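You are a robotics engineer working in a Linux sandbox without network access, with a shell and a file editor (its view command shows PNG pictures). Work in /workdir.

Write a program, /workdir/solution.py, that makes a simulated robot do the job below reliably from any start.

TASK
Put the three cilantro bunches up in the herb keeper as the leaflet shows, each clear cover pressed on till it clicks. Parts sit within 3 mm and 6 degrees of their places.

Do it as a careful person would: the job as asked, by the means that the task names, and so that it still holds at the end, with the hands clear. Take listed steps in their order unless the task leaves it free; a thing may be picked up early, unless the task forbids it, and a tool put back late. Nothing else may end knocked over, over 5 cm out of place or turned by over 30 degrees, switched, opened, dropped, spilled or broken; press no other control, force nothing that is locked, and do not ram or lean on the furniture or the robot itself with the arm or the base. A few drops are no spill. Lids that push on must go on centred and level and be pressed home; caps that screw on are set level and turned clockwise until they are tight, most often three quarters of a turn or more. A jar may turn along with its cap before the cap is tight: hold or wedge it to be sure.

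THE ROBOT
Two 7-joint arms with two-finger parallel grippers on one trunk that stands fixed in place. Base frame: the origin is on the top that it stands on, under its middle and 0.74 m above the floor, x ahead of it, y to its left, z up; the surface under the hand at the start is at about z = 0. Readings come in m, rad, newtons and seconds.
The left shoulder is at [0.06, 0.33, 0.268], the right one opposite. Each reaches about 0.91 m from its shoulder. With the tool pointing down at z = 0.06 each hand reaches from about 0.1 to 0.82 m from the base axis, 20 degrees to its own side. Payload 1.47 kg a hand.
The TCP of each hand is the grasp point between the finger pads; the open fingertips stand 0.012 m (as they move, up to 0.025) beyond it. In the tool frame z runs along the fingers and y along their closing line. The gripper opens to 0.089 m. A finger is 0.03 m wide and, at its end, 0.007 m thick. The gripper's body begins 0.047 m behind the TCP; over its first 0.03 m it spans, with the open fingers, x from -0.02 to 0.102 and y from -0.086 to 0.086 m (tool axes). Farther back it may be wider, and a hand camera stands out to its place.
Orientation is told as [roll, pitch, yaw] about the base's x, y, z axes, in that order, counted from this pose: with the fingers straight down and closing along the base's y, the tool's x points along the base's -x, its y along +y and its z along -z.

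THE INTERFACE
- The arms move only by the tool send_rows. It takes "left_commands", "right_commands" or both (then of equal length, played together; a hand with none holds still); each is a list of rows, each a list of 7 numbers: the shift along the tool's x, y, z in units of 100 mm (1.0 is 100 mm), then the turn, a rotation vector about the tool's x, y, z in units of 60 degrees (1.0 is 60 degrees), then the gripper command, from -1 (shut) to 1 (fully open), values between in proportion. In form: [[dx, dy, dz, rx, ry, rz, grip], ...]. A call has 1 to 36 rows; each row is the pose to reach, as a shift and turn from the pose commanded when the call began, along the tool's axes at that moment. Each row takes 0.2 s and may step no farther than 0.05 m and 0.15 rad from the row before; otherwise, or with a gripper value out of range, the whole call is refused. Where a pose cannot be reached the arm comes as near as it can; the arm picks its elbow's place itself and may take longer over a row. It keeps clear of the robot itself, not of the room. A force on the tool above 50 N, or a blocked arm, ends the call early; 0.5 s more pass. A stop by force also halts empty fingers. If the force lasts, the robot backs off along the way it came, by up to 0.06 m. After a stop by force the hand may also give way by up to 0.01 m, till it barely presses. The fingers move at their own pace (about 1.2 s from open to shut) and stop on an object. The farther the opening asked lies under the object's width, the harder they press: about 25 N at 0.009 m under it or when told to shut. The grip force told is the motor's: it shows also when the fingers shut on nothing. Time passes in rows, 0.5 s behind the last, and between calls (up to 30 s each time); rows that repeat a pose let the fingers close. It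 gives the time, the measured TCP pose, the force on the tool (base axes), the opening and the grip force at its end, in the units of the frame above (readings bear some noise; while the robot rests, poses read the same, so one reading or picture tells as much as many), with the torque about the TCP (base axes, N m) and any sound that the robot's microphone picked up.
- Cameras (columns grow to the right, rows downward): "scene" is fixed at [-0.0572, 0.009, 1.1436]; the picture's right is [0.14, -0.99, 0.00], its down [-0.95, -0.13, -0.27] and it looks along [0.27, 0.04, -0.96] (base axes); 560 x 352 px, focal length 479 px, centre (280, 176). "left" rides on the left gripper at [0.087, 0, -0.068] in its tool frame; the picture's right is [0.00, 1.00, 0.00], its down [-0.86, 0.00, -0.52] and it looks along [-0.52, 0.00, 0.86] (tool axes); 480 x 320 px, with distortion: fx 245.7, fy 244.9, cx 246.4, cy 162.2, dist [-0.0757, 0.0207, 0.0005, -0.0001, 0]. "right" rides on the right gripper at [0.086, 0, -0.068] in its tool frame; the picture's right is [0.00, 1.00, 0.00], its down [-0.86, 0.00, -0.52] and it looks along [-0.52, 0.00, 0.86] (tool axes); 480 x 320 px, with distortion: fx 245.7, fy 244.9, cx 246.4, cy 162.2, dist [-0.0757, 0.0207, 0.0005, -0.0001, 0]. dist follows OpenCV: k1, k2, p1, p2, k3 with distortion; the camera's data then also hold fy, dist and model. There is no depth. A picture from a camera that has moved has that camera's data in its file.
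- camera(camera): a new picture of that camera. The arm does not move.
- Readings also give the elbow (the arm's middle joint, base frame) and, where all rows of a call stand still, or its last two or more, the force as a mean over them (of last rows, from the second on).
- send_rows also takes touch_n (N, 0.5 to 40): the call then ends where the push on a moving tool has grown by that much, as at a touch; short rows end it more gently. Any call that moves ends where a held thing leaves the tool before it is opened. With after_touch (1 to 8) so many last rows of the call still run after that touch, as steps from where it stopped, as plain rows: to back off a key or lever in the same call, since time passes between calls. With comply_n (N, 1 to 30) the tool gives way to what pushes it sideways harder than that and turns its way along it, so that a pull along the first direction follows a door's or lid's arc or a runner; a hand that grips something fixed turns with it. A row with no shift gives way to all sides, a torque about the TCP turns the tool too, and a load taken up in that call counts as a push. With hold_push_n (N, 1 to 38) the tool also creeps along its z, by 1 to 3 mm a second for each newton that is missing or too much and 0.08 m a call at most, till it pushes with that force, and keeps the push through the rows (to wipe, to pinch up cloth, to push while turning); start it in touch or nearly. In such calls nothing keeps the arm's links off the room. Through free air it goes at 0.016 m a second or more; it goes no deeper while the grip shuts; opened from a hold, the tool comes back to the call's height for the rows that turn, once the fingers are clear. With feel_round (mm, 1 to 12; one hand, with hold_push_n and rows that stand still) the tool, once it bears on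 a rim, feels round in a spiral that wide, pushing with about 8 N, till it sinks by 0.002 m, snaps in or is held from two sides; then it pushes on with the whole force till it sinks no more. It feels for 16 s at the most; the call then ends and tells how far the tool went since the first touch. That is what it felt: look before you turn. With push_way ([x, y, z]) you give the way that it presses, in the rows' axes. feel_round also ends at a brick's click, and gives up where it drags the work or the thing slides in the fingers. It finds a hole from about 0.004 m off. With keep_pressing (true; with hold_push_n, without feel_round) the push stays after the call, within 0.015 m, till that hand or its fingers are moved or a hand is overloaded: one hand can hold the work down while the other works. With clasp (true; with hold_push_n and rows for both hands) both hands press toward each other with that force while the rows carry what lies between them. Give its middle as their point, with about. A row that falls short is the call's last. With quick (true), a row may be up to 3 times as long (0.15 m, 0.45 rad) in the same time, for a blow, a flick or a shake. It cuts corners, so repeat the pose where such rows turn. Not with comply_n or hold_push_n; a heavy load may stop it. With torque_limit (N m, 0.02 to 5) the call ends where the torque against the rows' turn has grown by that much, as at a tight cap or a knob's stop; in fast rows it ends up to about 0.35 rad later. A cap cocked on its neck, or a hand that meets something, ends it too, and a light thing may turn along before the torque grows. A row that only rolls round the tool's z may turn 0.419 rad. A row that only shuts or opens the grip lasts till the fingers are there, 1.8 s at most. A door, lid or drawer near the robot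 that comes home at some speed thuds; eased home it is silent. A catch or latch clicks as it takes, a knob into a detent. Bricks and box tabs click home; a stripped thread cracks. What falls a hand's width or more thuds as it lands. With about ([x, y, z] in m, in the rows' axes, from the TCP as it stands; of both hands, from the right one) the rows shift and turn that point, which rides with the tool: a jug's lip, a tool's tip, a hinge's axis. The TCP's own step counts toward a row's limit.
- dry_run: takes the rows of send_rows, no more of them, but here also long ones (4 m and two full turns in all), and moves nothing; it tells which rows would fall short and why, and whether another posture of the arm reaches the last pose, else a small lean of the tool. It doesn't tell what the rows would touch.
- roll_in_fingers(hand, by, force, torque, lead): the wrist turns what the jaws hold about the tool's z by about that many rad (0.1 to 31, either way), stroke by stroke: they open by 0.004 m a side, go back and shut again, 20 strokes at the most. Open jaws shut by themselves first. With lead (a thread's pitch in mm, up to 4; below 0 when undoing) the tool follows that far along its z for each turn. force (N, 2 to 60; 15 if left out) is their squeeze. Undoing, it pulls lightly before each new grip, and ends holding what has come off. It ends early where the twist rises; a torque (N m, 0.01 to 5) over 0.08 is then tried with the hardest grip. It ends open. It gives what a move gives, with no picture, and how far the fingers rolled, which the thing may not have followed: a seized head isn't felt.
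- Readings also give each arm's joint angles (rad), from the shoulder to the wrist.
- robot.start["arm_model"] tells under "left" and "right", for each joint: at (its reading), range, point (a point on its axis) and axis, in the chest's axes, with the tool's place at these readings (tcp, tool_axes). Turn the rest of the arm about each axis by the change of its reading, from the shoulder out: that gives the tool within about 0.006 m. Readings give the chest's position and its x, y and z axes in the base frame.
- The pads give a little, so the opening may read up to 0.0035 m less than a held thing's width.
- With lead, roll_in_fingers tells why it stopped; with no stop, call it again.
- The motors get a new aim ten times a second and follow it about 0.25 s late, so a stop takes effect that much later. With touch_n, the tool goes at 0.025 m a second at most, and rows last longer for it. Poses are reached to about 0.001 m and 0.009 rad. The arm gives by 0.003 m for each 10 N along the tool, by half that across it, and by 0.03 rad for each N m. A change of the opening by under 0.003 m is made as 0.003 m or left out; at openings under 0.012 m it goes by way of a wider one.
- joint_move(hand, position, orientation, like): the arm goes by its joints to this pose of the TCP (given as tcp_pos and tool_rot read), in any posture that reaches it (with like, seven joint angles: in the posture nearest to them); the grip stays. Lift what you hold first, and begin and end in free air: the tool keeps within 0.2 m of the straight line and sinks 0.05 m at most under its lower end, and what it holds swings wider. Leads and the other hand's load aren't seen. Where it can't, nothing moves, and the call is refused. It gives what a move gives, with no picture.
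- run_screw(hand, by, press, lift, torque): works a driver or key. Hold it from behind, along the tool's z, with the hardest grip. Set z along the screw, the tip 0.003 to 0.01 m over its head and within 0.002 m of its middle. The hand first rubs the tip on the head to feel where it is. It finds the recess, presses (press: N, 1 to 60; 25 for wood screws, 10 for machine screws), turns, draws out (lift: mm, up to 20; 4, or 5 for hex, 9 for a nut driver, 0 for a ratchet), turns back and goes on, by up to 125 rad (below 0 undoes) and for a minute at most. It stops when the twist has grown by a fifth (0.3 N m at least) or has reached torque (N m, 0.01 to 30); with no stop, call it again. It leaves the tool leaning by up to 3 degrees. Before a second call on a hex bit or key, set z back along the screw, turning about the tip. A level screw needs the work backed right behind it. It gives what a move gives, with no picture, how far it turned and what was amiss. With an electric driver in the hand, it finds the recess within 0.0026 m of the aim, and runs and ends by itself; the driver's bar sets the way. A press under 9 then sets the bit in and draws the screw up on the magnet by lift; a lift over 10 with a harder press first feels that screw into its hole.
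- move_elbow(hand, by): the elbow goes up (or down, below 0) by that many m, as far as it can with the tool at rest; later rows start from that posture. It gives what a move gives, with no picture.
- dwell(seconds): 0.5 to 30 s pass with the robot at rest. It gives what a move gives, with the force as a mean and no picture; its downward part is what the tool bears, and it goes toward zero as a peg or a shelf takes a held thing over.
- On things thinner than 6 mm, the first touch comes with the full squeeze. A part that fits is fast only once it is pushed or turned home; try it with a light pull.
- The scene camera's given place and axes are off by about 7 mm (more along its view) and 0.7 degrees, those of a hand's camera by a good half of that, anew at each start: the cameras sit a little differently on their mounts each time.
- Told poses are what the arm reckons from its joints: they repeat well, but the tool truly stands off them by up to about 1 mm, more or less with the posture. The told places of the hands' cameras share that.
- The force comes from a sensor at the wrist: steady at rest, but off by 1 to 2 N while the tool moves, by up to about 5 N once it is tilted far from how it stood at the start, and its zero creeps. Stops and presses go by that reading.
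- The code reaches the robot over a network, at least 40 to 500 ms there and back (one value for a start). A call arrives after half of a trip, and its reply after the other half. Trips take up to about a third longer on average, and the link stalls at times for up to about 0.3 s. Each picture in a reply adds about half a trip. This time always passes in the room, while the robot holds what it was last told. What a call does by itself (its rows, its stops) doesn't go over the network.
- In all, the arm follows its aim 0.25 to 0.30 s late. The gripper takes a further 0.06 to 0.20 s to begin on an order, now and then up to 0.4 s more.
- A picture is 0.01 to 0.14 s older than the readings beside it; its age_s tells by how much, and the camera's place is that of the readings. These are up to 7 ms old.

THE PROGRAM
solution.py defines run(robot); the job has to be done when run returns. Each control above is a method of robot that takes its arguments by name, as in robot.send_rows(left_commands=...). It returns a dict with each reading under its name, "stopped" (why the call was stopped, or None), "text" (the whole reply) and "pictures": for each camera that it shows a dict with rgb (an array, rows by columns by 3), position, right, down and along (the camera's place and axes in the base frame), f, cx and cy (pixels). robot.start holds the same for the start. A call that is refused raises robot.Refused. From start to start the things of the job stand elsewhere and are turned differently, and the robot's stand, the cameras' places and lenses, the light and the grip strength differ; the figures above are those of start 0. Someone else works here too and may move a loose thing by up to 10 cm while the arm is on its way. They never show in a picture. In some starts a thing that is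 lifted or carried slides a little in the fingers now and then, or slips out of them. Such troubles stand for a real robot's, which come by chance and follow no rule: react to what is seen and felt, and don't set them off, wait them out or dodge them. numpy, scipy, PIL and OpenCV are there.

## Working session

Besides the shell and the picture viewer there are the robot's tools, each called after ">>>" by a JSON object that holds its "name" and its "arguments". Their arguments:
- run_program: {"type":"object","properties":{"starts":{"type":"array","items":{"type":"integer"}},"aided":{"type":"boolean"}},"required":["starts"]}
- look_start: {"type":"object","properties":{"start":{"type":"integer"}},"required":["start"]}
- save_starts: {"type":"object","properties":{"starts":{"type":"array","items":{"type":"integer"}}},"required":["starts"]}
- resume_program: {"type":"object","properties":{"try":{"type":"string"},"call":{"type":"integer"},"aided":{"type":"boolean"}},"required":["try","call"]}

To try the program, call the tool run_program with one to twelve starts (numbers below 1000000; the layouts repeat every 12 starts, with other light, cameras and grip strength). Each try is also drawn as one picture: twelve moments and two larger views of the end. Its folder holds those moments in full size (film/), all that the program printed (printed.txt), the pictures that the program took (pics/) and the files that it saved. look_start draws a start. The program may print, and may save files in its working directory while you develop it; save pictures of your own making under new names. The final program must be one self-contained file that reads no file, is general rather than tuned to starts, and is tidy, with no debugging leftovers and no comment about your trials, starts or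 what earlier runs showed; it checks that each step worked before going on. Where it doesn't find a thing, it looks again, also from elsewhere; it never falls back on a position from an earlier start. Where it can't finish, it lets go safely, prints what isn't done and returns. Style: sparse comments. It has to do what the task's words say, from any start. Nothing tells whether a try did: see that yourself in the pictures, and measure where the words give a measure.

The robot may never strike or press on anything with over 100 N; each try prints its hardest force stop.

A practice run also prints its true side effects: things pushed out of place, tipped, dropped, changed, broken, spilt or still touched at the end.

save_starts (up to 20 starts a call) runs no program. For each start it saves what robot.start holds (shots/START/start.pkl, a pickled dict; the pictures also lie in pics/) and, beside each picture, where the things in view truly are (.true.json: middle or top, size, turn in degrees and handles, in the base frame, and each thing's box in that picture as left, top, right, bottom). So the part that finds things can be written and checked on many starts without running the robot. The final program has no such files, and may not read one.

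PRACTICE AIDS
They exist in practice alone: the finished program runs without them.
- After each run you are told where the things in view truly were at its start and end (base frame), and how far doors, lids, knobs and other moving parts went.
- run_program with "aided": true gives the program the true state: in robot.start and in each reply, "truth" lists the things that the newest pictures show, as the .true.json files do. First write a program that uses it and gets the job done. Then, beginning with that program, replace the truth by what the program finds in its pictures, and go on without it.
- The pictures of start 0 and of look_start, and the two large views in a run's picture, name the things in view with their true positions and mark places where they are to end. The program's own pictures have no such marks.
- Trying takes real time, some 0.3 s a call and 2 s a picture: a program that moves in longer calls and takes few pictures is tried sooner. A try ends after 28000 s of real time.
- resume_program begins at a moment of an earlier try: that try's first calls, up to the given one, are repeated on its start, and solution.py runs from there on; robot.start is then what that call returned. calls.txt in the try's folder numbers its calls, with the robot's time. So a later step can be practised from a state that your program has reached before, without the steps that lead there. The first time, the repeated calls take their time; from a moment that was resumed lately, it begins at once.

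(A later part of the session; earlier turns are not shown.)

```bash
cd /workdir; cat src/e_keeper.py src/f_shapes.py
```

```text
# ---------------------------------------------------------------- the keeper base

BASE_HALF = np.array([0.045, 0.13, 0.016])
BASE_TOP = 0.032
SOCKET_STEP = 0.085
SOCKET_RADIUS = 0.025


class Keeper:
    """The base, given by x, y and yaw."""

    def __init__(self, pose):
        self.pose = np.array(pose, float)

    @property
    def centre(self):
        return np.r_[self.pose[:2], 0.0]

    def socket(self, slot):
        return self.centre + rot_z(self.pose[2]) @ Y * SOCKET_STEP * (1 - slot)

    def box(self):
        return Box(self.centre + BASE_HALF[2] * Z, rot_z(self.pose[2]), BASE_HALF)

    def refit(self, views, empty_slots, reaches=(3, 2, 1.5), spread=0.0015):
        """The base as these views show it, and how well they do."""
        x, met = fit_edges(KeeperFit(views, slots=empty_slots), np.r_[self.pose, 0],
                           np.array([1, 1, 4, 1]) * spread, [("rgb", reach) for reach in reaches])
        log("base from here", (x - np.r_[self.pose, 0]) * 1000, met)
        return Keeper(x[:3]), met

    def white(self, views):
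        spots = np.array([(i, j, BASE_TOP) for i in (-0.035, 0.035) for j in np.linspace(-0.11, 0.11, 12)])
        spots = spots @ rot_z(self.pose[2]).T + self.centre
        colour = np.median(np.vstack([sample(v.raw, v.project(spots))[v.sees(spots)] for v in views]), 0)
        return colour / max(colour[1], 1)


class KeeperFit:
    """Edges of the base and of the open fingers. Parameters: the base's pose and z, then the camera's errors."""

    def __init__(self, views, finger_views=(), slots=range(3)):
        self.views, self.finger_views = list(views), list(finger_views)
        corners = np.array([(1, 1), (-1, 1), (-1, -1), (1, -1), (1, 1)]) * (BASE_HALF[:2] - 0.0003)
        corners = np.c_[corners, np.full(5, BASE_TOP)]
        rim, around = circle(SOCKET_RADIUS, BASE_TOP, 36)
        self.base = joined([line(a, b, int(norm(b - a) / 0.006)) for a, b in zip(corners, corners[1:])]
                           + [(rim + (1 - slot) * SOCKET_STEP * Y, around) for slot in slots])
        half = joined([line((-.0149, .0449, .008), (-.0149, .0449, -.021), 12),
                       line((-.013, .0449, .0105), (.013, .0449, .0105), 10),
                       line((.0147, .0455, .0105), (.0147, .0515, .0105), 4),
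                       line((.0147, .0526, .009), (.0147, .0526, -.002), 5)])
        self.fingers = joined([half, (half[0] @ MIRROR, half[1] @ MIRROR)])

    def edges(self, x, channel):
        return [(view, *self.base) for view in self.views] + [(view, *self.fingers) for view in self.finger_views]

    def place(self, x, view, local):
        if len(x) > 4:
            view.set_lens(x[4:])
        if view in self.finger_views:
            return view.p + local @ view.R.T
        return local @ rot_z(x[2]).T + [x[0], x[1], x[3]]


def calibrate(keeper, lens, pictures):
    """Fits the base's pose and a hand camera's errors to pictures of the empty base; returns whether that worked."""
    views = [View(picture, lens).hide_fingers(FULL_OPENING) for picture in pictures]
    model = KeeperFit(views, [View(picture, lens) for picture in pictures])
    spread = np.array([.02, .02, .05, 1e-5, .004, .004, .008, .008, .008, .008, .012])
    x, met = fit_edges(model, np.r_[keeper.pose, np.zeros(8)], spread,
                       [("rgb", reach) for reach in (8, 7, 6, 5, 4, 3, 2, 1.5, 1.5)])
    log("calibrate", x, met)
    if met < 0.55:
        return False
    keeper.pose = x[:3]
    for view in views:
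        view.set_lens(x[4:])
    lens.fix, lens.white = x[4:], keeper.white(views)
    return True


def find_keeper(view, near, reach, yaws):
    """The place of the base in one view, and how well it matched."""
    step, half = 0.004, 39
    xs, ys = (near[k] + np.arange(-reach[k] - half * step, reach[k] + (half + 1) * step, step) for k in (0, 1))
    plan = plan_view(view, np.ascontiguousarray(view.rgb[..., 2]), xs, ys, BASE_TOP)[0]
    ticks = np.arange(-half, half + 1) * step
    cells = grid(ticks, ticks, [0.0]).reshape(len(ticks), len(ticks), 3)
    best = (np.r_[near[:2], 0.0], 0.0)
    for yaw in yaws:
        local = np.abs(cells @ rot_z(yaw))
        outside = (local[..., :2] - BASE_HALF[:2]).max(-1)
        hole = np.hypot(local[..., 0], np.minimum(local[..., 1], np.abs(local[..., 1] - SOCKET_STEP))) < SOCKET_RADIUS
        model = cv2.GaussianBlur(np.float32((outside < 0) - 0.5 * hole), (0, 0), 0.8)
        match = cv2.matchTemplate(plan, model, cv2.TM_CCOEFF_NORMED, mask=np.float32(outside < 0.018))
        match = np.where(np.abs(match) <= 1, match, 0)
        i, j = np.unravel_index(match.argmax(), match.shape)
        if match[i, j] > best[1]:
            best = (np.array([xs[i + half], ys[j + half], yaw]), float(match[i, j]))
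    return best


# ---------------------------------------------------------------- the room

EASEL = np.array([0.098, 0.21, 0.265])  # half depth, half width, height
CUP_BOARD, HERB_BOARD = np.array([[0.105, 0.135, 0.01], [0.15, 0.13, 0.01]])
COUNTER_TOP = 0.16


class Sheet:
    """A flat quadrangle of known shape that stands on the table, found by a colour; its pose is x, y, yaw."""

    def __init__(self, views, corners, channel, y_range=(-0.55, 0.55)):
        self.views = views
        self.border = joined([line(a, b, 24) for a, b in zip(corners, np.roll(corners, -1, 0))])
        rim = self.border[0][::3][self.border[0][::3, 2] < 0.15]
        outward = 0.016 * unit(rim - corners.mean(0))
        inside, outside = rim - outward, np.maximum(rim + outward, [-1, -1, 0])
        yaws = np.radians(np.arange(-36, 37, 4))
        places, scores = probe(views, (0.15, y_range[0]), (0.8, y_range[1]), 0.01,
                               [[(channel, inside @ R.T, 1), (channel, outside @ R.T, -1)] for R in rot_z(yaws)])
        k, i = np.unravel_index(scores.argmax(), scores.shape)
        self.pose, self.met = fit_edges(self, np.r_[places[i, :2], yaws[k]], np.array([.02, .02, .1]),
                                        [("rgb", reach) for reach in (10, 8, 6, 4, 3)])

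    def edges(self, x, channel):
        return [(view, *self.border) for view in self.views]

    def place(self, x, view, local):
        return local @ rot_z(x[2]).T + [x[0], x[1], 0]


class Easel(Sheet):
    """The leaflet's stand, whose sloping printed side faces the robot; all room behind that is kept clear of."""

    def __init__(self, views, margin):
        super().__init__(views, np.array([(-1, -1, 0), (-1, 1, 0), (0, 1, 1), (0, -1, 1)]) * EASEL, "pale")
        self.margin = margin

    def distance(self, points):
        x, y, z = np.moveaxis((points - [*self.pose[:2], 0]) @ rot_z(self.pose[2]), -1, 0)
        slope = ((z - EASEL[2]) * EASEL[0] - x * EASEL[2]) / norm(EASEL[::2])
        return corner_distance(np.maximum(slope, z - EASEL[2] - 0.025), np.abs(y) - EASEL[1]) - self.margin


def find_board(views, half, y_range):
    board = Sheet(views, np.array([(-1, -1, 1), (-1, 1, 1), (1, 1, 1), (1, -1, 1)]) * half, "ruddy", y_range)
    log("board", board.pose, board.met)
    return Box([*board.pose[:2], 0], rot_z(board.pose[2]), half + [0.002, 0.002, 0])


def table_edge(views, outward):
    """The y at which the table's wood ends on one side."""
    xs, ys = np.arange(0.05, 0.7, 0.02), outward * np.arange(0.38, 0.75, 0.003)
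    rise = 0
    for view in views:
        pale, shown = plan_view(view, view.pale, xs, ys, 0)
        rise += ((pale[:, 4:] - pale[:, :-4]) * shown[:, 4:] * shown[:, :-4]).sum(0)
    return ys[rise.argmax() + 2]


# ---------------------------------------------------------------- the parts

class Shape:
    """A solid of revolution. Its section runs from the bottom up the outside and down the inside, in mm."""

    GRAIN = 0.00025

    def __init__(self, section, middle):
        self.section = (np.array(section, float) - [0, middle]) / 1000
        self.radius, self.low, self.high = self.section[:, 0].max(), self.section[:, 1].min(), self.section[:, 1].max()
        self.ahead = np.roll(self.section, -1, 0)
        self.face = unit((self.ahead - self.section) @ [[0, -1], [1, 0]])
        self.corner = unit(self.face + np.roll(self.face, 1, 0))
        cells = np.round((self.section - [0, self.low]) / self.GRAIN).astype(np.int32) + [0, 4]
        self.solid = cv2.fillPoly(np.zeros(cells.max(0)[::-1] + 4, np.float32), [cells], 1)

    def contains(self, points):
        cells = np.stack([np.hypot(points[..., 0], points[..., 1]), points[..., 2] - self.low], -1) / self.GRAIN
        return sample(self.solid, cells + [0, 4]) > 0.5

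    def edges(self, eye, outline_only, step=0.004):
        """Points and tangents of the edges seen from an eye; on the outline they run so that the solid is inside."""
        curves, bearing, distance = [], np.arctan2(eye[1], eye[0]), np.hypot(eye[0], eye[1])
        for (r, h), (r2, h2), face, corner in zip(self.section, self.ahead, self.face, self.corner):
            if r > 0:
                points, tangents = circle(r, h, int(2 * np.pi * r / step) + 4)
                curves.append((points, tangents, np.cross(tangents, Z) * corner[0] + corner[1] * Z))
            graze = (r - face[1] * (eye[2] - h) / face[0]) / distance if face[0] > 0.3 else 2
            for side in (1, -1) if abs(graze) < 1 else ():
                out = heading(bearing + side * np.arccos(graze))
                points, tangents = line(out * r + h * Z, out * r2 + h2 * Z, int(abs(h2 - h) / step * 1.5))
                curves.append((points, tangents, out * face[0] + face[1] * Z + 0 * points))
        points, tangents, outward = joined(curves)
        ray = unit(eye - points)
        reach = np.arange(0.0005, min(self.high - self.low + 2 * self.radius, 0.08), 0.001)[:, None, None] * ray
        keep = ~self.contains(points + 0.0006 * outward + reach).any(0)
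        if outline_only:
            keep &= ~self.contains(points + 0.0006 * outward - reach).any(0)
        flip = np.sign((np.cross(ray, tangents) * outward).sum(-1, keepdims=True))
        return points[keep], (tangents * flip)[keep]


class Kind:
    """A kind of part. Sizes are given in mm from its lower end and kept in m from its centre.

    Its shape shows in the map named by colour, and finely in the one named by edge. Rods (from, to, radius) enclose
    it. Holds are (height, width) of the places to grip, the best first; the fingers are asked to close by pinch more
    than the width. Seat is the z of its lower end when put up."""

    def __init__(self, name, colour, edge, centre, section, rods, holds, seat, pinch=9, lean=0.0, inset=0.0025,
                 least_met=0.52):
        self.name, self.colour, self.edge, self.inset, self.least_met = name, colour, edge, inset, least_met
        self.shape, self.pinch, self.lean = Shape(section, centre), pinch / 1000, lean
        self.rods = (np.array(rods, float) - [centre, centre, 0]) / 1000
        self.holds = (np.array(holds, float) - [centre, 0]) / 1000
        self.low, self.high = self.rods[:, 0].min(), self.rods[:, 1].max()
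        self.seat = (seat + centre) / 1000


CUP = Kind("cup", "pale", "rgb", 29,
           section=[(0, 0), (23, 0), (24, 1), (24, 41), (28, 43), (28, 48), (24, 48), (24, 58), (21.6, 58), (20.6, 4),
                    (0, 4)],
           rods=[(0, 58, 24), (42, 48, 28)], holds=[(45.5, 56), (20, 48), (10, 48)], seat=14)
HOLDER = Kind("stem holder", "emerald", "rgb", 18,
              section=[(7.2, 0), (19.7, 0), (20.3, 26), (23.4, 26), (23.4, 36), (16.3, 36), (7.2, 26)],
              rods=[(0, 26, 20.3), (26, 36, 23.4)], holds=[(31, 47)], seat=46)
BUNCH = Kind("bunch", "green", "greenness", 62, section=[(0, 0), (5.8, 0), (5.8, 58.5), (0, 58.5)],
             rods=[(0, 67, 6), (67, 81, 9), (81, 144, 21)], holds=[(52, 11.7), (45, 11.7)], seat=18,
             pinch=2.9, lean=1.2)  # the stems bruise in a firmer grip
COVER = Kind("cover", "ring", "greenness", 3.5, section=[(27, 0), (28, 0), (28, 7), (27, 7)],
             rods=[(0, 106, 28), (106, 112, 24)], holds=[(72, 55), (88, 55), (56, 55), (40, 55)], seat=62,
             inset=0.001, least_met=0.42)
STANDING_COVER = Kind("cover", "shade", "shade", 3.5, rods=[(0, 112, 28)], holds=[(72, 55)], seat=62, inset=0.001,
                      section=[(0, 0), (28, 0), (27.2, 104), (25, 109), (20, 112), (0, 112)], least_met=0.4)
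KINDS = (CUP, HOLDER, BUNCH, COVER)
RIM_OPENING = {CUP: 0.04, HOLDER: 0.034, COVER: 0.0}  # that sets the fingertips on a part's top
GLASS = Shape([(0, 7), (27.5, 7), (27.5, 103), (20, 112), (0, 112)], 3.5)
LEAVES = Shape([(0, 83), (12, 83), (18, 92), (18, 135), (12, 142), (0, 142)], 62)


class Part:
    """A part with its pose, how well that fitted the pictures, and those pictures."""

    def __init__(self, kind, centre, axis, met=1.0, views=()):
        self.kind, self.centre, self.axis, self.met, self.views = kind, centre, unit(axis), met, list(views)

    @property
    def look(self):
        """The kind that it is known by in pictures: of a cover that stands on the table the ring hardly shows."""
        return STANDING_COVER if self.kind is COVER and self.axis[2] > 0.9 and self.centre[2] < 0.025 else self.kind

    def middle(self):
        return self.at((self.kind.low + self.kind.high) / 2)

    def at(self, height):
        return self.centre + height * self.axis

    def matches(self, other, distance, angle):
        return norm(self.centre - other.centre) < distance and angle_between(self.axis, other.axis) < angle

    def can_roll(self):
        return self.kind is not BUNCH and abs(self.axis[2]) < 0.5

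    def rods(self):
        return [Rod(self.at(a), self.at(b), radius) for a, b, radius in self.kind.rods]

    def skin(self):
        """Points on the enclosing rods."""
        local = [circle(r, h, 8 if r > 0.01 else 3)[0] for a, b, r in self.kind.rods
                 for h in np.linspace(a, b, int((b - a) / 0.03) + 2)]
        return self.centre + np.vstack(local) @ frame_about(self.axis).T


class PartFit:
    """Edges of a part. Parameters: shifts along, and turns about the first two of, the given axes."""

    def __init__(self, shape, views, centre, axes):
        self.shape, self.views, self.centre, self.axes = shape, views, centre, axes

    def pose(self, x):
        return self.centre + self.axes @ x[:3], self.axes @ turn([x[3], x[4], 0])

    def edges(self, x, channel):
        centre, R = self.pose(x)
        return [(view, *self.shape.edges((view.eye - centre) @ R, channel != "rgb")) for view in self.views]

    def place(self, x, view, local):
        centre, R = self.pose(x)
        return local @ R.T + centre


def fit_part(guess, views, reaches=(5, 4, 3), axes=None, spread=(.01, .01, .01, .3, .3), look=None):
    look = look or guess.look
    model = PartFit(look.shape, views, guess.centre, frame_about(guess.axis) if axes is None else axes)
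    stages = [(look.colour, reach) for reach in reaches] + [(look.edge, reach) for reach in (2, 1.5, 1.5)]
    x, met = fit_edges(model, np.zeros(5), np.array(spread), stages)
    centre, R = model.pose(x)
    return Part(guess.kind, centre, R[:, 2], met, views)


def directions(tilts, step):
    return np.vstack([heading(np.linspace(0, 2 * np.pi, max(1, round(360 * np.sin(t) / step)), endpoint=False))
                      * np.sin(t) + np.cos(t) * Z for t in np.radians(tilts)])


def contrast(shape, centre, axis, views, maps, shifts, inset, outset, cap=1.0):
    """By how much a map is higher just inside a shape's outline than outside, for each shift of the shape."""
    R, total, count = frame_about(axis), 0, 0
    for view, colour in zip(views, maps):
        points, tangents = shape.edges((view.eye - centre) @ R, True, 0.007)
        uv, normal = view.normals(points @ R.T + centre, tangents @ R.T)
        normal *= view.focal[0] / norm(view.eye - centre)
        uv = uv + (view.project(centre + shifts) - view.project(centre))[:, None]
        shown = sample(view.open, uv)
        step = sample(colour, uv - inset * normal) - sample(colour, uv + outset * normal)
        total += (np.clip(step / cap, -1, 1) * shown).sum(1)
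        count += 0.8 * shown.sum(1) + 0.2 * len(points)
    return total / np.maximum(count, 1)


def outline_guesses(kind, views, spot, axes, shifts):
    """For each axis the place near a spot that suits the kind's colour best; the best guess first."""
    look = Part(kind, spot, axes[0]).look
    maps = [cv2.GaussianBlur(getattr(view, look.colour), (0, 0), 1) for view in views]
    guesses = []
    for axis in axes:
        score = contrast(look.shape, spot, axis, views, maps, shifts, look.inset, 0.0035)
        guesses.append(Part(kind, spot + shifts[score.argmax()], axis, score.max()))
    return sorted(guesses, key=lambda part: -part.met)


def rest_patterns(kind):
    """Ways in which a part may rest, as (height of its centre, axes to try, pattern for probe)."""
    if kind is STANDING_COVER:
        rims = ((0.028, 0, 0.5), (0.026, 0.104, 0.5), (0.018, 0, -0.5), (0.036, 0.104, -0.5))
        return [(z, [Z], [("dark_line", circle(r, z + h, 24)[0], weight) for r, h, weight in rims]) for z in (0.004, 0.012)]
    if kind is COVER:
        return [(z, [a], [("ring", circle(0.028, 0, 24)[0] @ frame_about(a).T + z * Z, 1)])
                for z in (0.028, 0.036) for a in directions([90], 15)[:12]]
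    if kind is BUNCH:
        stems = np.linspace(-0.05, -0.01, 8)[:, None]
        return [(z, [a], [("green", stems * a + z * Z, 0.5), ("band", np.array([z * Z]), 0.5)]
                 + [("green", stems * a + side * np.cross(a, Z) + z * Z, -0.25) for side in (0.016, -0.016)])
                for z in (0.016, 0.028) for a in directions([90], 10)]
    core, around = circle(0.012, 0, 8)[0], circle(0.05, 0, 16)[0]
    return [(z, directions([0, 22, 88, 180], 20), [(kind.colour, core + z * Z, 1), (kind.colour, around + z * Z, -0.7)])
            for z in (0.024, 0.036)]


def glass_side(cover, views):
    """The cover with its axis toward where the glass tints the wood, and how clear that was."""
    maps = [cv2.blur(view.blueness, (3, 3)) for view in views]
    tint = [contrast(GLASS, cover.centre, way * cover.axis, views, maps, np.zeros((1, 3)), 0.007, 0.004, 0.1)[0]
            for way in (1, -1)]
    way = np.sign(cover.axis[2]) if abs(cover.axis[2]) > 0.7 else np.sign(tint[0] - tint[1])
    return Part(COVER, cover.centre, way * cover.axis, cover.met, views), max(tint)


def best_views(views, point, count=5):
    return sorted((view for view in views if view.sees(point)), key=lambda view: norm(view.eye - point))[:count]


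def colour_match(part, views):
    """How well the pictures' colours bear a fitted part out."""
    look = part.look
    maps = [getattr(view, look.colour) for view in views]
    match = contrast(look.shape, part.centre, part.axis, views, maps, np.zeros((1, 3)), look.inset, 0.0035)[0]
    if look is BUNCH:
        match = min(match, np.mean([sample(view.band, view.project(part.centre)) for view in views]))
    return match


def confirm(part, views, **options):
    """The part fitted afresh to these views, or None if they don't show it about there."""
    part = fit_part(part, views, **options)
    match = colour_match(part, views)
    log("confirm", part.kind.name, part.centre, part.axis, len(views), "met", part.met, match)
    return part if part.met > 0.85 * part.kind.least_met and (match > 0.15 or part.met > 0.58) else None


def held_bunch(guess, p, R, view):
    """The bunch in the hand at p, R, traced by its stems in a view from the side."""
    angle, slide, aside = grid(np.radians(np.arange(-40, 41, 2)), np.arange(-7, 8) * 0.002, np.arange(-3, 4) * 0.002).T
    pinched = (p - guess.centre) @ guess.axis
    axes = turn(angle[:, None] * R[:, 1]) @ guess.axis
    across = np.cross(axes, R[:, 1])
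    centres = guess.at(pinched) + (slide - pinched)[:, None] * axes + aside[:, None] * across
    heights = np.arange(BUNCH.low + 0.001, 0.03, 0.002)
    stems = centres[:, None] + heights[:, None] * axes[:, None]
    colour, evidence, shown = cv2.blur(view.green, (3, 3)), -0.3, heights + slide[:, None] < 0.018
    for offset, weight in ((-0.009, -0.5), (-0.003, 0.5), (0.003, 0.5), (0.009, -0.5)):
        uv = view.project(stems + offset * across[:, None])
        evidence, shown = evidence + weight * sample(colour, uv), shown * sample(view.open, uv)
    score = (evidence * shown).sum(1) - 0.5 * ((angle / 0.4) ** 2 + (slide / 0.012) ** 2 + (aside / 0.005) ** 2)
    weights = np.exp((score - score.max()) / 0.15)
    log("stems", score.max(), np.degrees(angle[score.argmax()]), slide[score.argmax()], aside[score.argmax()])
    return Part(BUNCH, weights @ centres / weights.sum(), weights @ axes) if score.max() > 2.5 else None


def held_part(guess, views):
    """The part in the hand that took the first view. It may have slid or turned between the flat pads."""
    p, R = views[0].p, views[0].R
    if guess.kind is BUNCH:
        return held_bunch(guess, p, R, views[1]) if len(views) > 1 else None
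    ticks = np.arange(-5, 6) * 0.003
    shifts = grid(ticks, [0.0], ticks) @ R.T
    slid = max((outline_guesses(guess.kind, views, p + S @ (guess.centre - p), [S @ guess.axis], shifts)[0]
                for S in turn(np.outer(np.radians(np.arange(-40, 41, 5)), R[:, 1]))), key=lambda part: part.met)
    loose = 1.0 if len(views) > 1 else 0.2
    fits = [fit_part(part, views, axes=frame_about(part.axis, R[:, 1]), spread=(.0007, .005, .005, .15 * loose, .012))
            for part in (guess, slid)]
    part = fits[int(fits[1].met > fits[0].met + 0.06)]
    if part.kind in (CUP, HOLDER) and len(views) > 1:  # a narrow flange can also cock between them
        cocked = fit_part(part, views, spread=(.005, .005, .005, .1, .1))
        log("cocked", cocked.met, np.degrees(angle_between(cocked.axis, part.axis)))
        part = cocked if cocked.met > part.met + 0.06 else part
    log("held fits", fits[0].met, fits[1].met, (fits[1].centre - fits[0].centre) * 1000, colour_match(part, views))
    if part.met < 0.7 * part.kind.least_met:
        return None
    if part.kind is COVER and part.matches(guess, 0.004, 0.08):  # its thin ring tells less than the grip does
        return fit_part(guess, views, axes=frame_about(guess.axis, R[:, 1]), spread=(.0003, .001, .001, .004, .002))
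    return part


def leaning_bunch(upright, views):
    """A bunch that stands in its holder, where it may lean a little; its met tells how clearly the leaves show."""
    maps = [cv2.blur(view.leafy, (3, 3)) for view in views]
    axes, pivot = directions([0, 3.5, 7], 2.5), upright.at(-0.027)
    scores = np.array([contrast(LEAVES, pivot + 0.027 * axis, axis, views, maps, np.zeros((1, 3)), 0.004, 0.004)[0]
                       for axis in axes])
    axis = unit(np.exp((scores - scores.max()) / 0.015) @ axes)
    log("lean", axis, scores.max(), scores.min())
    return Part(BUNCH, pivot + 0.027 * axis, axis, scores.max())


def identify(kind, views, spot, axes):
    """The part that lies at a spot, if there is one."""
    ticks = np.arange(-3, 4) * 0.003
    guesses = outline_guesses(kind, views, spot, axes, grid(ticks, ticks, ticks[1:-1]))
    if guesses[0].met < 0.1:
        return None
    unlike = []
    for guess in guesses:
        if len(unlike) < 4 and all(guess.axis @ other.axis < 0.85 for other in unlike):
            unlike.append(guess)
    part = max((fit_part(guess, views) for guess in unlike), key=lambda part: part.met + 0.04 * part.axis[2])
    match, tint = colour_match(part, views), 1.0
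    if kind is COVER:
        part, tint = glass_side(part, views)
    log("identify", kind.name, part.centre, part.axis, len(views), guesses[0].met, "met", part.met, match, tint)
    fair = part.met > kind.least_met or (part.met > 0.75 * kind.least_met and part.met + match > 1)
    return part if fair and match > 0.2 and tint > 0.12 else None


def is_free(part, parts):
    """Whether a part takes up other room than these do."""
    return not any(clearance(other.rods(), part.middle()[None], 0.0) < -0.004
                   or other.kind is part.kind and norm(other.centre - part.centre) < 0.012 for other in parts)


def find_parts(kind, views, low, high, fixtures, known, wanted):
    """Loose parts of a kind between two corners of the table, other than the known ones."""
    parts = []
    for look in (STANDING_COVER, COVER) if kind is COVER else (kind,):
        if len(parts) == wanted:
            break
        rests = rest_patterns(look)
        places, scores = probe(views, low, high, 0.004, [pattern for _, _, pattern in rests])
        spots, score = places + np.array([z for z, _, _ in rests])[scores.argmax(0), None] * Z, scores.max(0)
        solids = fixtures + [rod for part in known + parts for rod in part.rods()]
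        score[clearance(solids, spots[:, None], 0.0) < 0.004] = 0
        for _ in range(wanted + 10):
            i = score.argmax()
            if len(parts) == wanted or score[i] < 0.12:
                break
            seen = best_views(views, spots[i])
            part = identify(kind, seen, spots[i], rests[scores[:, i].argmax()][1]) if len(seen) > 1 else None
            if (part and 0 < part.centre[2] < 0.08 and clearance(solids, part.skin(), 0.0) > -0.012
                    and is_free(part, known + parts)):
                parts.append(part)
                solids = solids + part.rods()
                score[clearance(part.rods(), spots[:, None], 0.0) < (0.002 if kind is COVER else 0.015)] = 0
            score[norm(spots - spots[i]) < 0.022] = 0
    return parts
```

```bash
cd /workdir; cat src/g_plan.py src/h_scene.py
```

```text
# ---------------------------------------------------------------- planning grasps

CLUTTER_TOP = 0.135  # no loose part reaches higher
ROLLS = np.radians(np.arange(0, 360, 10))


class Grip:
    """A part as it sits between the fingers, in the tool frame."""

    def __init__(self, held, width, cost=0.0):
        self.held, self.width, self.cost = held, width, cost

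    def tool_poses(self, part, rolls):
        R = frame_about(part.axis) @ rot_z(rolls) @ frame_about(self.held.axis, Y).T
        return part.centre - R @ self.held.centre, R

    def nearest_pose(self, part, R):
        """The tool pose for having the part there that is turned least from R."""
        R = swing(R @ self.held.axis, part.axis) @ R
        return part.centre - R @ self.held.centre, R

    def part(self, p, R):
        return Part(self.held.kind, p + R @ self.held.centre, R @ self.held.axis)

    def drop(self, top):
        """How far above its seat the part has to be let go for the fingers to stay above top."""
        kind = self.held.kind
        fingers = hand_balls(self.width, True)
        fingers = fingers[clearance(self.held.rods(), fingers[:, None, :3], fingers[:, 3:]) < 0.012]
        reach = ((fingers[:, :3] - self.held.centre) @ self.held.axis - fingers[:, 3]).min()
        return max(top + 0.002 - kind.seat - reach, 0) if kind in (HOLDER, BUNCH) else 0.0

    def load(self):
        skin = self.held.skin()
        return np.c_[skin, np.zeros(len(skin))]


def list_grips(kind):
    """Grips that leave the hand clear of the part, the surest first. Lean is the tool's angle to the part's axis."""
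    grips = []
    for rank, (height, width) in enumerate(kind.holds):
        hand = hand_balls(width + 0.004, fine=True)
        for lean in np.radians([0] + [way * a for a in (15, 30, 45, 55, 65, 75, 90, 105, 120, 135) for way in (1, -1)]):
            axis = np.array([np.sin(lean), 0, -np.cos(lean)])
            for depth in (0.017, 0.012, 0.008, 0.005):
                held = Part(kind, (finger_tip(width) - depth) * Z - height * axis, axis)
                margin = np.where(hand[:, 2] > -0.02, 0.0, 0.005)
                if clearance(held.rods(), hand[:, :3], hand[:, 3] + margin) > 0:
                    cost = 0.3 * rank + 0.7 * (abs(lean) - kind.lean) ** 2 + (0.017 - depth) ** 2 * 8000
                    cost += 0.25 * (lean > 0.6)  # the camera would not see the lower end
                    grips.append(Grip(held, width, cost))
    return sorted(grips, key=lambda grip: grip.cost)


def near(obstacles, point, reach):
    return [obstacle for obstacle in obstacles if obstacle.distance(point[None])[0] < reach]


def hand_gaps(obstacles, p, R, balls):
    """Clearance of the hand; its body, which is known less well than the fingers, is taken to be larger."""
    return clearance(obstacles, tool_points(p, R, balls), balls[:, 3] + np.where(balls[:, 2] < -0.04, 0.004, 0))


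def straight(a, b):
    return np.linspace(a, b, int(norm(b - a) / 0.035) + 2)[1:]


def tightness(gap, wanted):
    return np.maximum(1 - gap / wanted, 0) ** 2


def lowest(p, R, balls):
    return (tool_points(p, R, balls)[..., 2] - balls[:, 3]).min(-1)


def best_postures(arm, space, R, stops):
    """Postures at the first stop from which the tool can go straight through the others, and their costs."""
    first = all_postures(arm.side, stops[0], R, 36)
    gap = np.minimum(space.arm_gap(first), 0.05) if len(first) else np.zeros(0)
    cost = 0.12 * norm(first - arm.q) + 0.1 * np.abs(first[:, 1] - 0.2) + tightness(gap, 0.05)
    keep = np.argsort(cost + 99 * (gap < 0.012))[:min(24, (gap >= 0.012).sum())]
    first, gap, q = first[keep], gap[keep], first[keep]
    for p in np.vstack([straight(a, b) for a, b in zip(stops, stops[1:])] + [np.zeros((0, 3))]):
        if not len(q):
            break
        after = follow(arm.side, q, p, R)
        keep = within_limits(after, 0.15) & (np.abs(after - q).max(-1) < 0.35)
        first, q = first[keep], after[keep]
        gap = np.minimum(gap[keep], space.arm_gap(q)) if len(q) else gap[keep]
    first, gap = first[gap > 0.01], gap[gap > 0.01]
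    cost = 0.12 * norm(first - arm.q) + 1.5 * tightness(gap, 0.045) + tightness(np.abs(np.sin(first[:, 5])), 0.3)
    cost += 0.08 * awkwardness(first)
    return first[np.argsort(cost)], np.sort(cost)


class Approach:
    """The tool, turned as R, goes from start to p and on to end; postures are those that the arm may start in."""

    def __init__(self, cost, postures, R, start, p, end, opening):
        self.cost, self.postures, self.R, self.opening = cost, postures, R, opening
        self.start, self.p, self.end = start, p, end


def passes(obstacles, a, b, R, balls):
    return hand_gaps(obstacles, np.linspace(a, b, int(norm(b - a) / 0.012) + 2), R, balls).min() > 0.0005


def back_off(obstacles, p, R, balls):
    """A place behind p on the tool's axis, above all loose parts if that can be."""
    needed = (CLUTTER_TOP - lowest(p, R, balls)) / max(-R[2, 2], 0.3)
    for length in np.unique(np.clip([needed, 0.7 * needed, 0], 0.06, 0.15))[::-1]:
        start = p - length * R[:, 2]
        if hand_gaps(obstacles, start, R, balls) > 0.006 and passes(obstacles, p, start, R, balls):
            return start
    return None


class Moves:
    """The ways for an arm to have a part at some pose in some grip: one for each roll about the part's axis."""

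    def __init__(self, arm, others, part, grip):
        self.arm, self.others, self.part, self.grip = arm, others, part, grip
        self.close_by = near(others, part.centre, 0.35)
        p, R = grip.tool_poses(part, ROLLS)
        usable = (R[:, 2, 2] < 0.05) & (np.abs(R[:, 2, 1]) < 0.6)
        self.p, self.R = p[usable], R[usable]
        self.costs = (0.25 * angle_between(self.R[:, :, 0], arm.R[:, 0]) / np.pi + 0.3 * (1 + self.R[:, 2, 2])
                      + 3 * self.R[:, 2, 1] ** 2)
        for p, R in arm.snags:
            self.costs[(norm(self.p - p) < 0.015) & ((self.R * R).sum((1, 2)) > 2.85)] += 2.0

    def gaps(self, opening, obstacles):
        gaps, open_ = np.full(len(self.p), -1.0), np.isfinite(self.costs)
        if open_.any():
            gaps[open_] = hand_gaps(obstacles, self.p[open_], self.R[open_], hand_balls(opening, True))
        return gaps

    def bound(self):
        return self.costs.min(initial=np.inf)

    def best(self):
        space = Space(self.arm.side, self.others, hand_balls(0.07))
        best, found = None, 0
        for i in np.argsort(self.costs):
            if not np.isfinite(self.costs[i]) or found == 4 or (best and self.costs[i] + 0.15 >= best.cost):
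                break
            reachable = all_postures(self.arm.side, self.p[i], self.R[i], 24)
            stops = len(reachable) and space.arm_gap(reachable).max() > 0.008 and self.stops(i)
            postures, extra = best_postures(self.arm, space, self.R[i], stops) if stops else ((), ())
            found += len(extra) > 0
            if len(extra) and (best is None or self.costs[i] + extra[0] < best.cost):
                best = Approach(self.costs[i] + extra[0], postures, self.R[i], *stops, self.openings[i])
        return best


class Pick(Moves):
    """Going to a part along the tool's axis and lifting it."""

    def __init__(self, arm, others, part, grip):
        super().__init__(arm, others, part, grip)
        around = near(self.close_by, part.centre, 0.22)
        shut = self.gaps(grip.width, around)
        self.costs[shut < 0.001] = np.inf
        openings = np.minimum(grip.width + np.array([0.024, 0.016, 0.010]), FULL_OPENING)
        gaps = np.array([np.minimum(shut, self.gaps(opening, around + part.rods())) for opening in openings])
        costs = np.where(gaps > 0.001, 1.5 * tightness(gaps, 0.009), np.inf)
        self.openings, self.costs = openings[costs.argmin(0)], self.costs + costs.min(0)

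    def stops(self, i):
        p, R = self.p[i], self.R[i]
        start = back_off(self.close_by + self.part.rods(), p, R, hand_balls(self.openings[i], True))
        if start is None:
            return None
        balls = np.vstack([hand_balls(self.grip.width, True), self.grip.load() - [0, 0, 0, 0.008]])
        rise = np.clip(CLUTTER_TOP + 0.008 - lowest(p, R, balls), 0.04, 0.15)
        in_the_way = [solid for solid in self.close_by if hand_gaps([solid], p, R, balls) > 0.0005]
        ways = [Z] + [unit(Z + lean * a) for lean in (0.4, 0.9) for a in (-R[:, 2], *directions([90], 45))]
        for end in [p + length * way for length in (rise, 0.06) for way in ways]:
            if hand_gaps(self.close_by, end, R, balls) > 0.012 and passes(in_the_way, p, end, R, balls):
                return start, p, end
        return None


class Put(Moves):
    """Lowering a held part to its goal from a height of lead above it, and drawing back."""

    def __init__(self, arm, others, goal, grip, lead):
        super().__init__(arm, others, goal, grip)
        self.lead, self.opening = lead, min(grip.width + 0.014, FULL_OPENING)
        self.openings = np.full(len(self.p), self.opening)
        around = near(self.close_by, goal.centre, 0.22)
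        gaps = np.minimum(self.gaps(grip.width + 0.003, around), self.gaps(self.opening, around))
        if goal.kind is COVER:  # it starts off centre, over the leaning bunch
            gaps = np.minimum(gaps, hand_gaps(around, self.p + 0.075 * Z, self.R, hand_balls(grip.width)) - 0.008)
        self.costs += np.where(gaps > 0.0005, 1.5 * tightness(gaps, 0.012), np.inf)

    def stops(self, i):
        p, R = self.p[i], self.R[i]
        start = p + self.lead * Z
        end = back_off(self.close_by + self.part.rods(), p, R, hand_balls(self.opening, True))
        free = end is not None and passes(self.close_by, p, start, R, hand_balls(self.grip.width + 0.003, True))
        return (start, p, end) if free else None


def plan_transfer(arm, part, obstacles, put_for, limit=8.0):
    """The best (cost, grip, pick, put) under a limit for taking a part to a goal; put_for gives a grip's Put."""
    queue = [(grip.cost + 0.5, k, grip, None, None) for k, grip in enumerate(GRIPS[part.kind])]
    best, tried = None, 0
    while queue and queue[0][0] < (best[0] - 0.5 if best else limit) and tried < (5 if best else 30):
        _, k, grip, pick, put = heapq.heappop(queue)
        if pick is None:
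            pick = Pick(arm, obstacles, part, grip)
            if pick.bound() < limit:
                put = put_for(grip)
                heapq.heappush(queue, (grip.cost + pick.bound() + put.bound(), k, grip, pick, put))
            continue
        tried += 1
        pick = pick.best()
        put = pick and put.best()
        if put and grip.cost + pick.cost + put.cost < (best[0] if best else limit):
            best = (grip.cost + pick.cost + put.cost, grip, pick, put)
    return best


GRIPS = {kind: list_grips(kind) for kind in KINDS}


# ---------------------------------------------------------------- what is where

UNSEEN_EDGES, UNSEEN_ROOM = (0.42, -0.48), Box((1.25, 0, 0), np.eye(3), (1, 2, 0.29))  # kept clear of at first


def table(top=0.0):
    return Box((0, 0, top - 0.5), np.eye(3), (2, 2, 0.5))


class Scene:
    """All that is known of the table. Each slot lists the kinds of the parts that are put up in it."""

    def __init__(self, scene_eye):
        self.scene_eye, self.keeper, self.lost_at = scene_eye, None, None
        self.edges, self.easel = UNSEEN_EDGES, UNSEEN_ROOM
        self.loose, self.boards, self.rails = [], [], []
        self.slots, self.clicked = [[], [], []], set()

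    def measure_room(self, views, margin):
        self.easel = Easel(views, margin)
        self.edges = table_edge(views, 1), table_edge(views, -1)
        log("room", self.easel.pose, self.easel.met, np.array(self.edges))

    def measure_boards(self, views):
        y = self.keeper.pose[1]
        herbs = find_board(views, HERB_BOARD, (y - 0.42, y - 0.15))
        self.boards = [find_board(views, CUP_BOARD, (y + 0.15, y + 0.42)), herbs]
        self.rails = [Box(herbs.centre - 0.107 * herbs.R[:, 0], herbs.R, (0.007, 0.112, 0.022))]

    def wall(self, margin=0.0):
        return Box((0, self.edges[1] + margin - 0.5, 0), np.eye(3), (2, 0.5, 2))

    def fixtures(self):
        left, level = self.edges[0], np.eye(3)
        return [self.wall(), Box((0, left + 0.502, COUNTER_TOP - 0.018), level, (2, 0.5, 0.02)),
                Box((0, left + 0.58, 0), level, (2, 0.5, COUNTER_TOP + 0.11)),
                Rod((0, 0, 0), (0, 0, 0.25), 0.08), Rod((0, 0, 0.1), (-0.13, 0, 1.1), 0.05),
                Balls(self.scene_eye[None], 0.09), self.easel] + self.rails + ([self.keeper.box()] if self.keeper else [])

    def goal(self, kind, slot, keeper=None):
        return Part(kind, (keeper or self.keeper).socket(slot) + kind.seat * Z, Z)

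    def put_up(self):
        return [self.goal(kind, slot) for slot, kinds in enumerate(self.slots) for kind in kinds]

    def part_solids(self, without=None):
        return [rod for part in self.loose + self.put_up() if part is not without for rod in part.rods()]

    def solids(self, without=None):
        return [table()] + self.boards + self.fixtures() + self.part_solids(without)

    def loose_parts(self, kind):
        return [part for part in self.loose if part.kind is kind]

    def open_slots(self, kind):
        return [slot for slot in range(3) if len(self.slots[slot]) == KINDS.index(kind)]

    def top(self, slot):
        return max([BASE_TOP] + [kind.seat + kind.high for kind in self.slots[slot]])

    def missing(self, *kinds):
        return 3 * len(kinds) - sum(part.kind in kinds for part in self.loose + self.put_up())

    def remove(self, taken):
        """Notes that a part is taken; round things near it may roll then, and have to be seen anew."""
        self.loose.remove(taken)
        for part in self.loose:
            if part.can_roll() and norm(part.centre - taken.centre) < 0.35:
                part.views = []

    def roll_to_edge(self, part):
        """How far a part that lies on the herb board would have to roll to drop off its far edge."""
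        board, middle = self.boards[1], part.middle()
        forward = abs(part.axis @ board.R[:, 1])
        if not part.can_roll() or forward < 0.5 or board.distance(middle * [1, 1, 0]) > 0.02:
            return np.inf
        return (board.half[0] - (middle - board.centre) @ board.R[:, 0]) / forward

    def update(self, views):
        """Checks the loose parts that these views show well, and looks in them for the missing ones."""
        for part in list(self.loose):
            seen = [view for view in best_views(views, part.centre)
                    if norm(view.eye - part.centre) < 0.42 and view.sees(part.skin()).mean() > 0.6]
            if len(seen) > 1:
                self.loose.remove(part)
                again = confirm(part, seen)
                if again and again.met > part.look.least_met and is_free(again, self.loose):
                    self.loose.append(again)
                else:
                    self.lost_at = part.centre
        for kind in KINDS:
            if self.missing(kind) > 0:
                self.loose += find_parts(kind, views, (0.0, self.edges[1]), (0.88, self.edges[0] + 0.01),
                                         [table(-0.006), self.easel, self.keeper.box()], self.loose + self.put_up(),
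                                         self.missing(kind))
        report(self)

    def is_seated(self, kind, slot, views):
        goal = self.goal(kind, slot)
        if kind is BUNCH:
            return leaning_bunch(goal, views).met > 0.22
        if kind is COVER:
            seen = fit_part(goal, views, (3,), spread=(.002, .002, .002, .02, .02), look=STANDING_COVER)
            log("seated", kind.name, seen.met, seen.centre - goal.centre, seen.axis)
            return seen.met > 0.42 and seen.matches(goal, 0.004, 0.07)
        seen = fit_part(goal, views, (3,), spread=(.003, .003, .003, .06, .06))
        report_part("put", seen)
        log("seated", kind.name, seen.met, colour_match(seen, views), seen.centre - goal.centre, seen.axis)
        return seen.matches(goal, 0.005, 0.12) and (seen.met > 0.38 if kind is CUP else colour_match(seen, views) > 0.25)

    def resting_places(self, part, near):
        """Poses for laying or standing a part where the table or a board is most open."""
        solids = self.fixtures() + self.part_solids(part)
        spots = grid(np.arange(0.2, 0.6, 0.02), np.arange(self.edges[1] + 0.14, self.edges[0] - 0.14, 0.02), [0.0])
        room = np.minimum(clearance(solids, spots[:, None] + 0.02 * Z, 0.0), 0.12)
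        for board in self.boards:
            outside = Box(board.centre, board.R, board.half + Z).distance(spots)
            spots[outside < 0, 2] = board.half[2]
            room = np.minimum(room, np.abs(outside) + 0.03)
        score = room - 0.12 * norm(spots - near)
        kind = part.kind
        for _ in range(4):
            spot = spots[score.argmax()]
            score[norm(spots - spot) < 0.08] = -1
            places = [Part(kind, spot + kind.rods[:, 2].max() * Z - (kind.low + kind.high) / 2 * way, way, 0.0)
                      for way in directions([90], 90)]
            places = ([] if kind is BUNCH else [Part(kind, spot - kind.low * Z, Z, 0.0)]) + places
            yield from (place for place in places if clearance(solids, place.skin(), 0.0) > 0.015)
```

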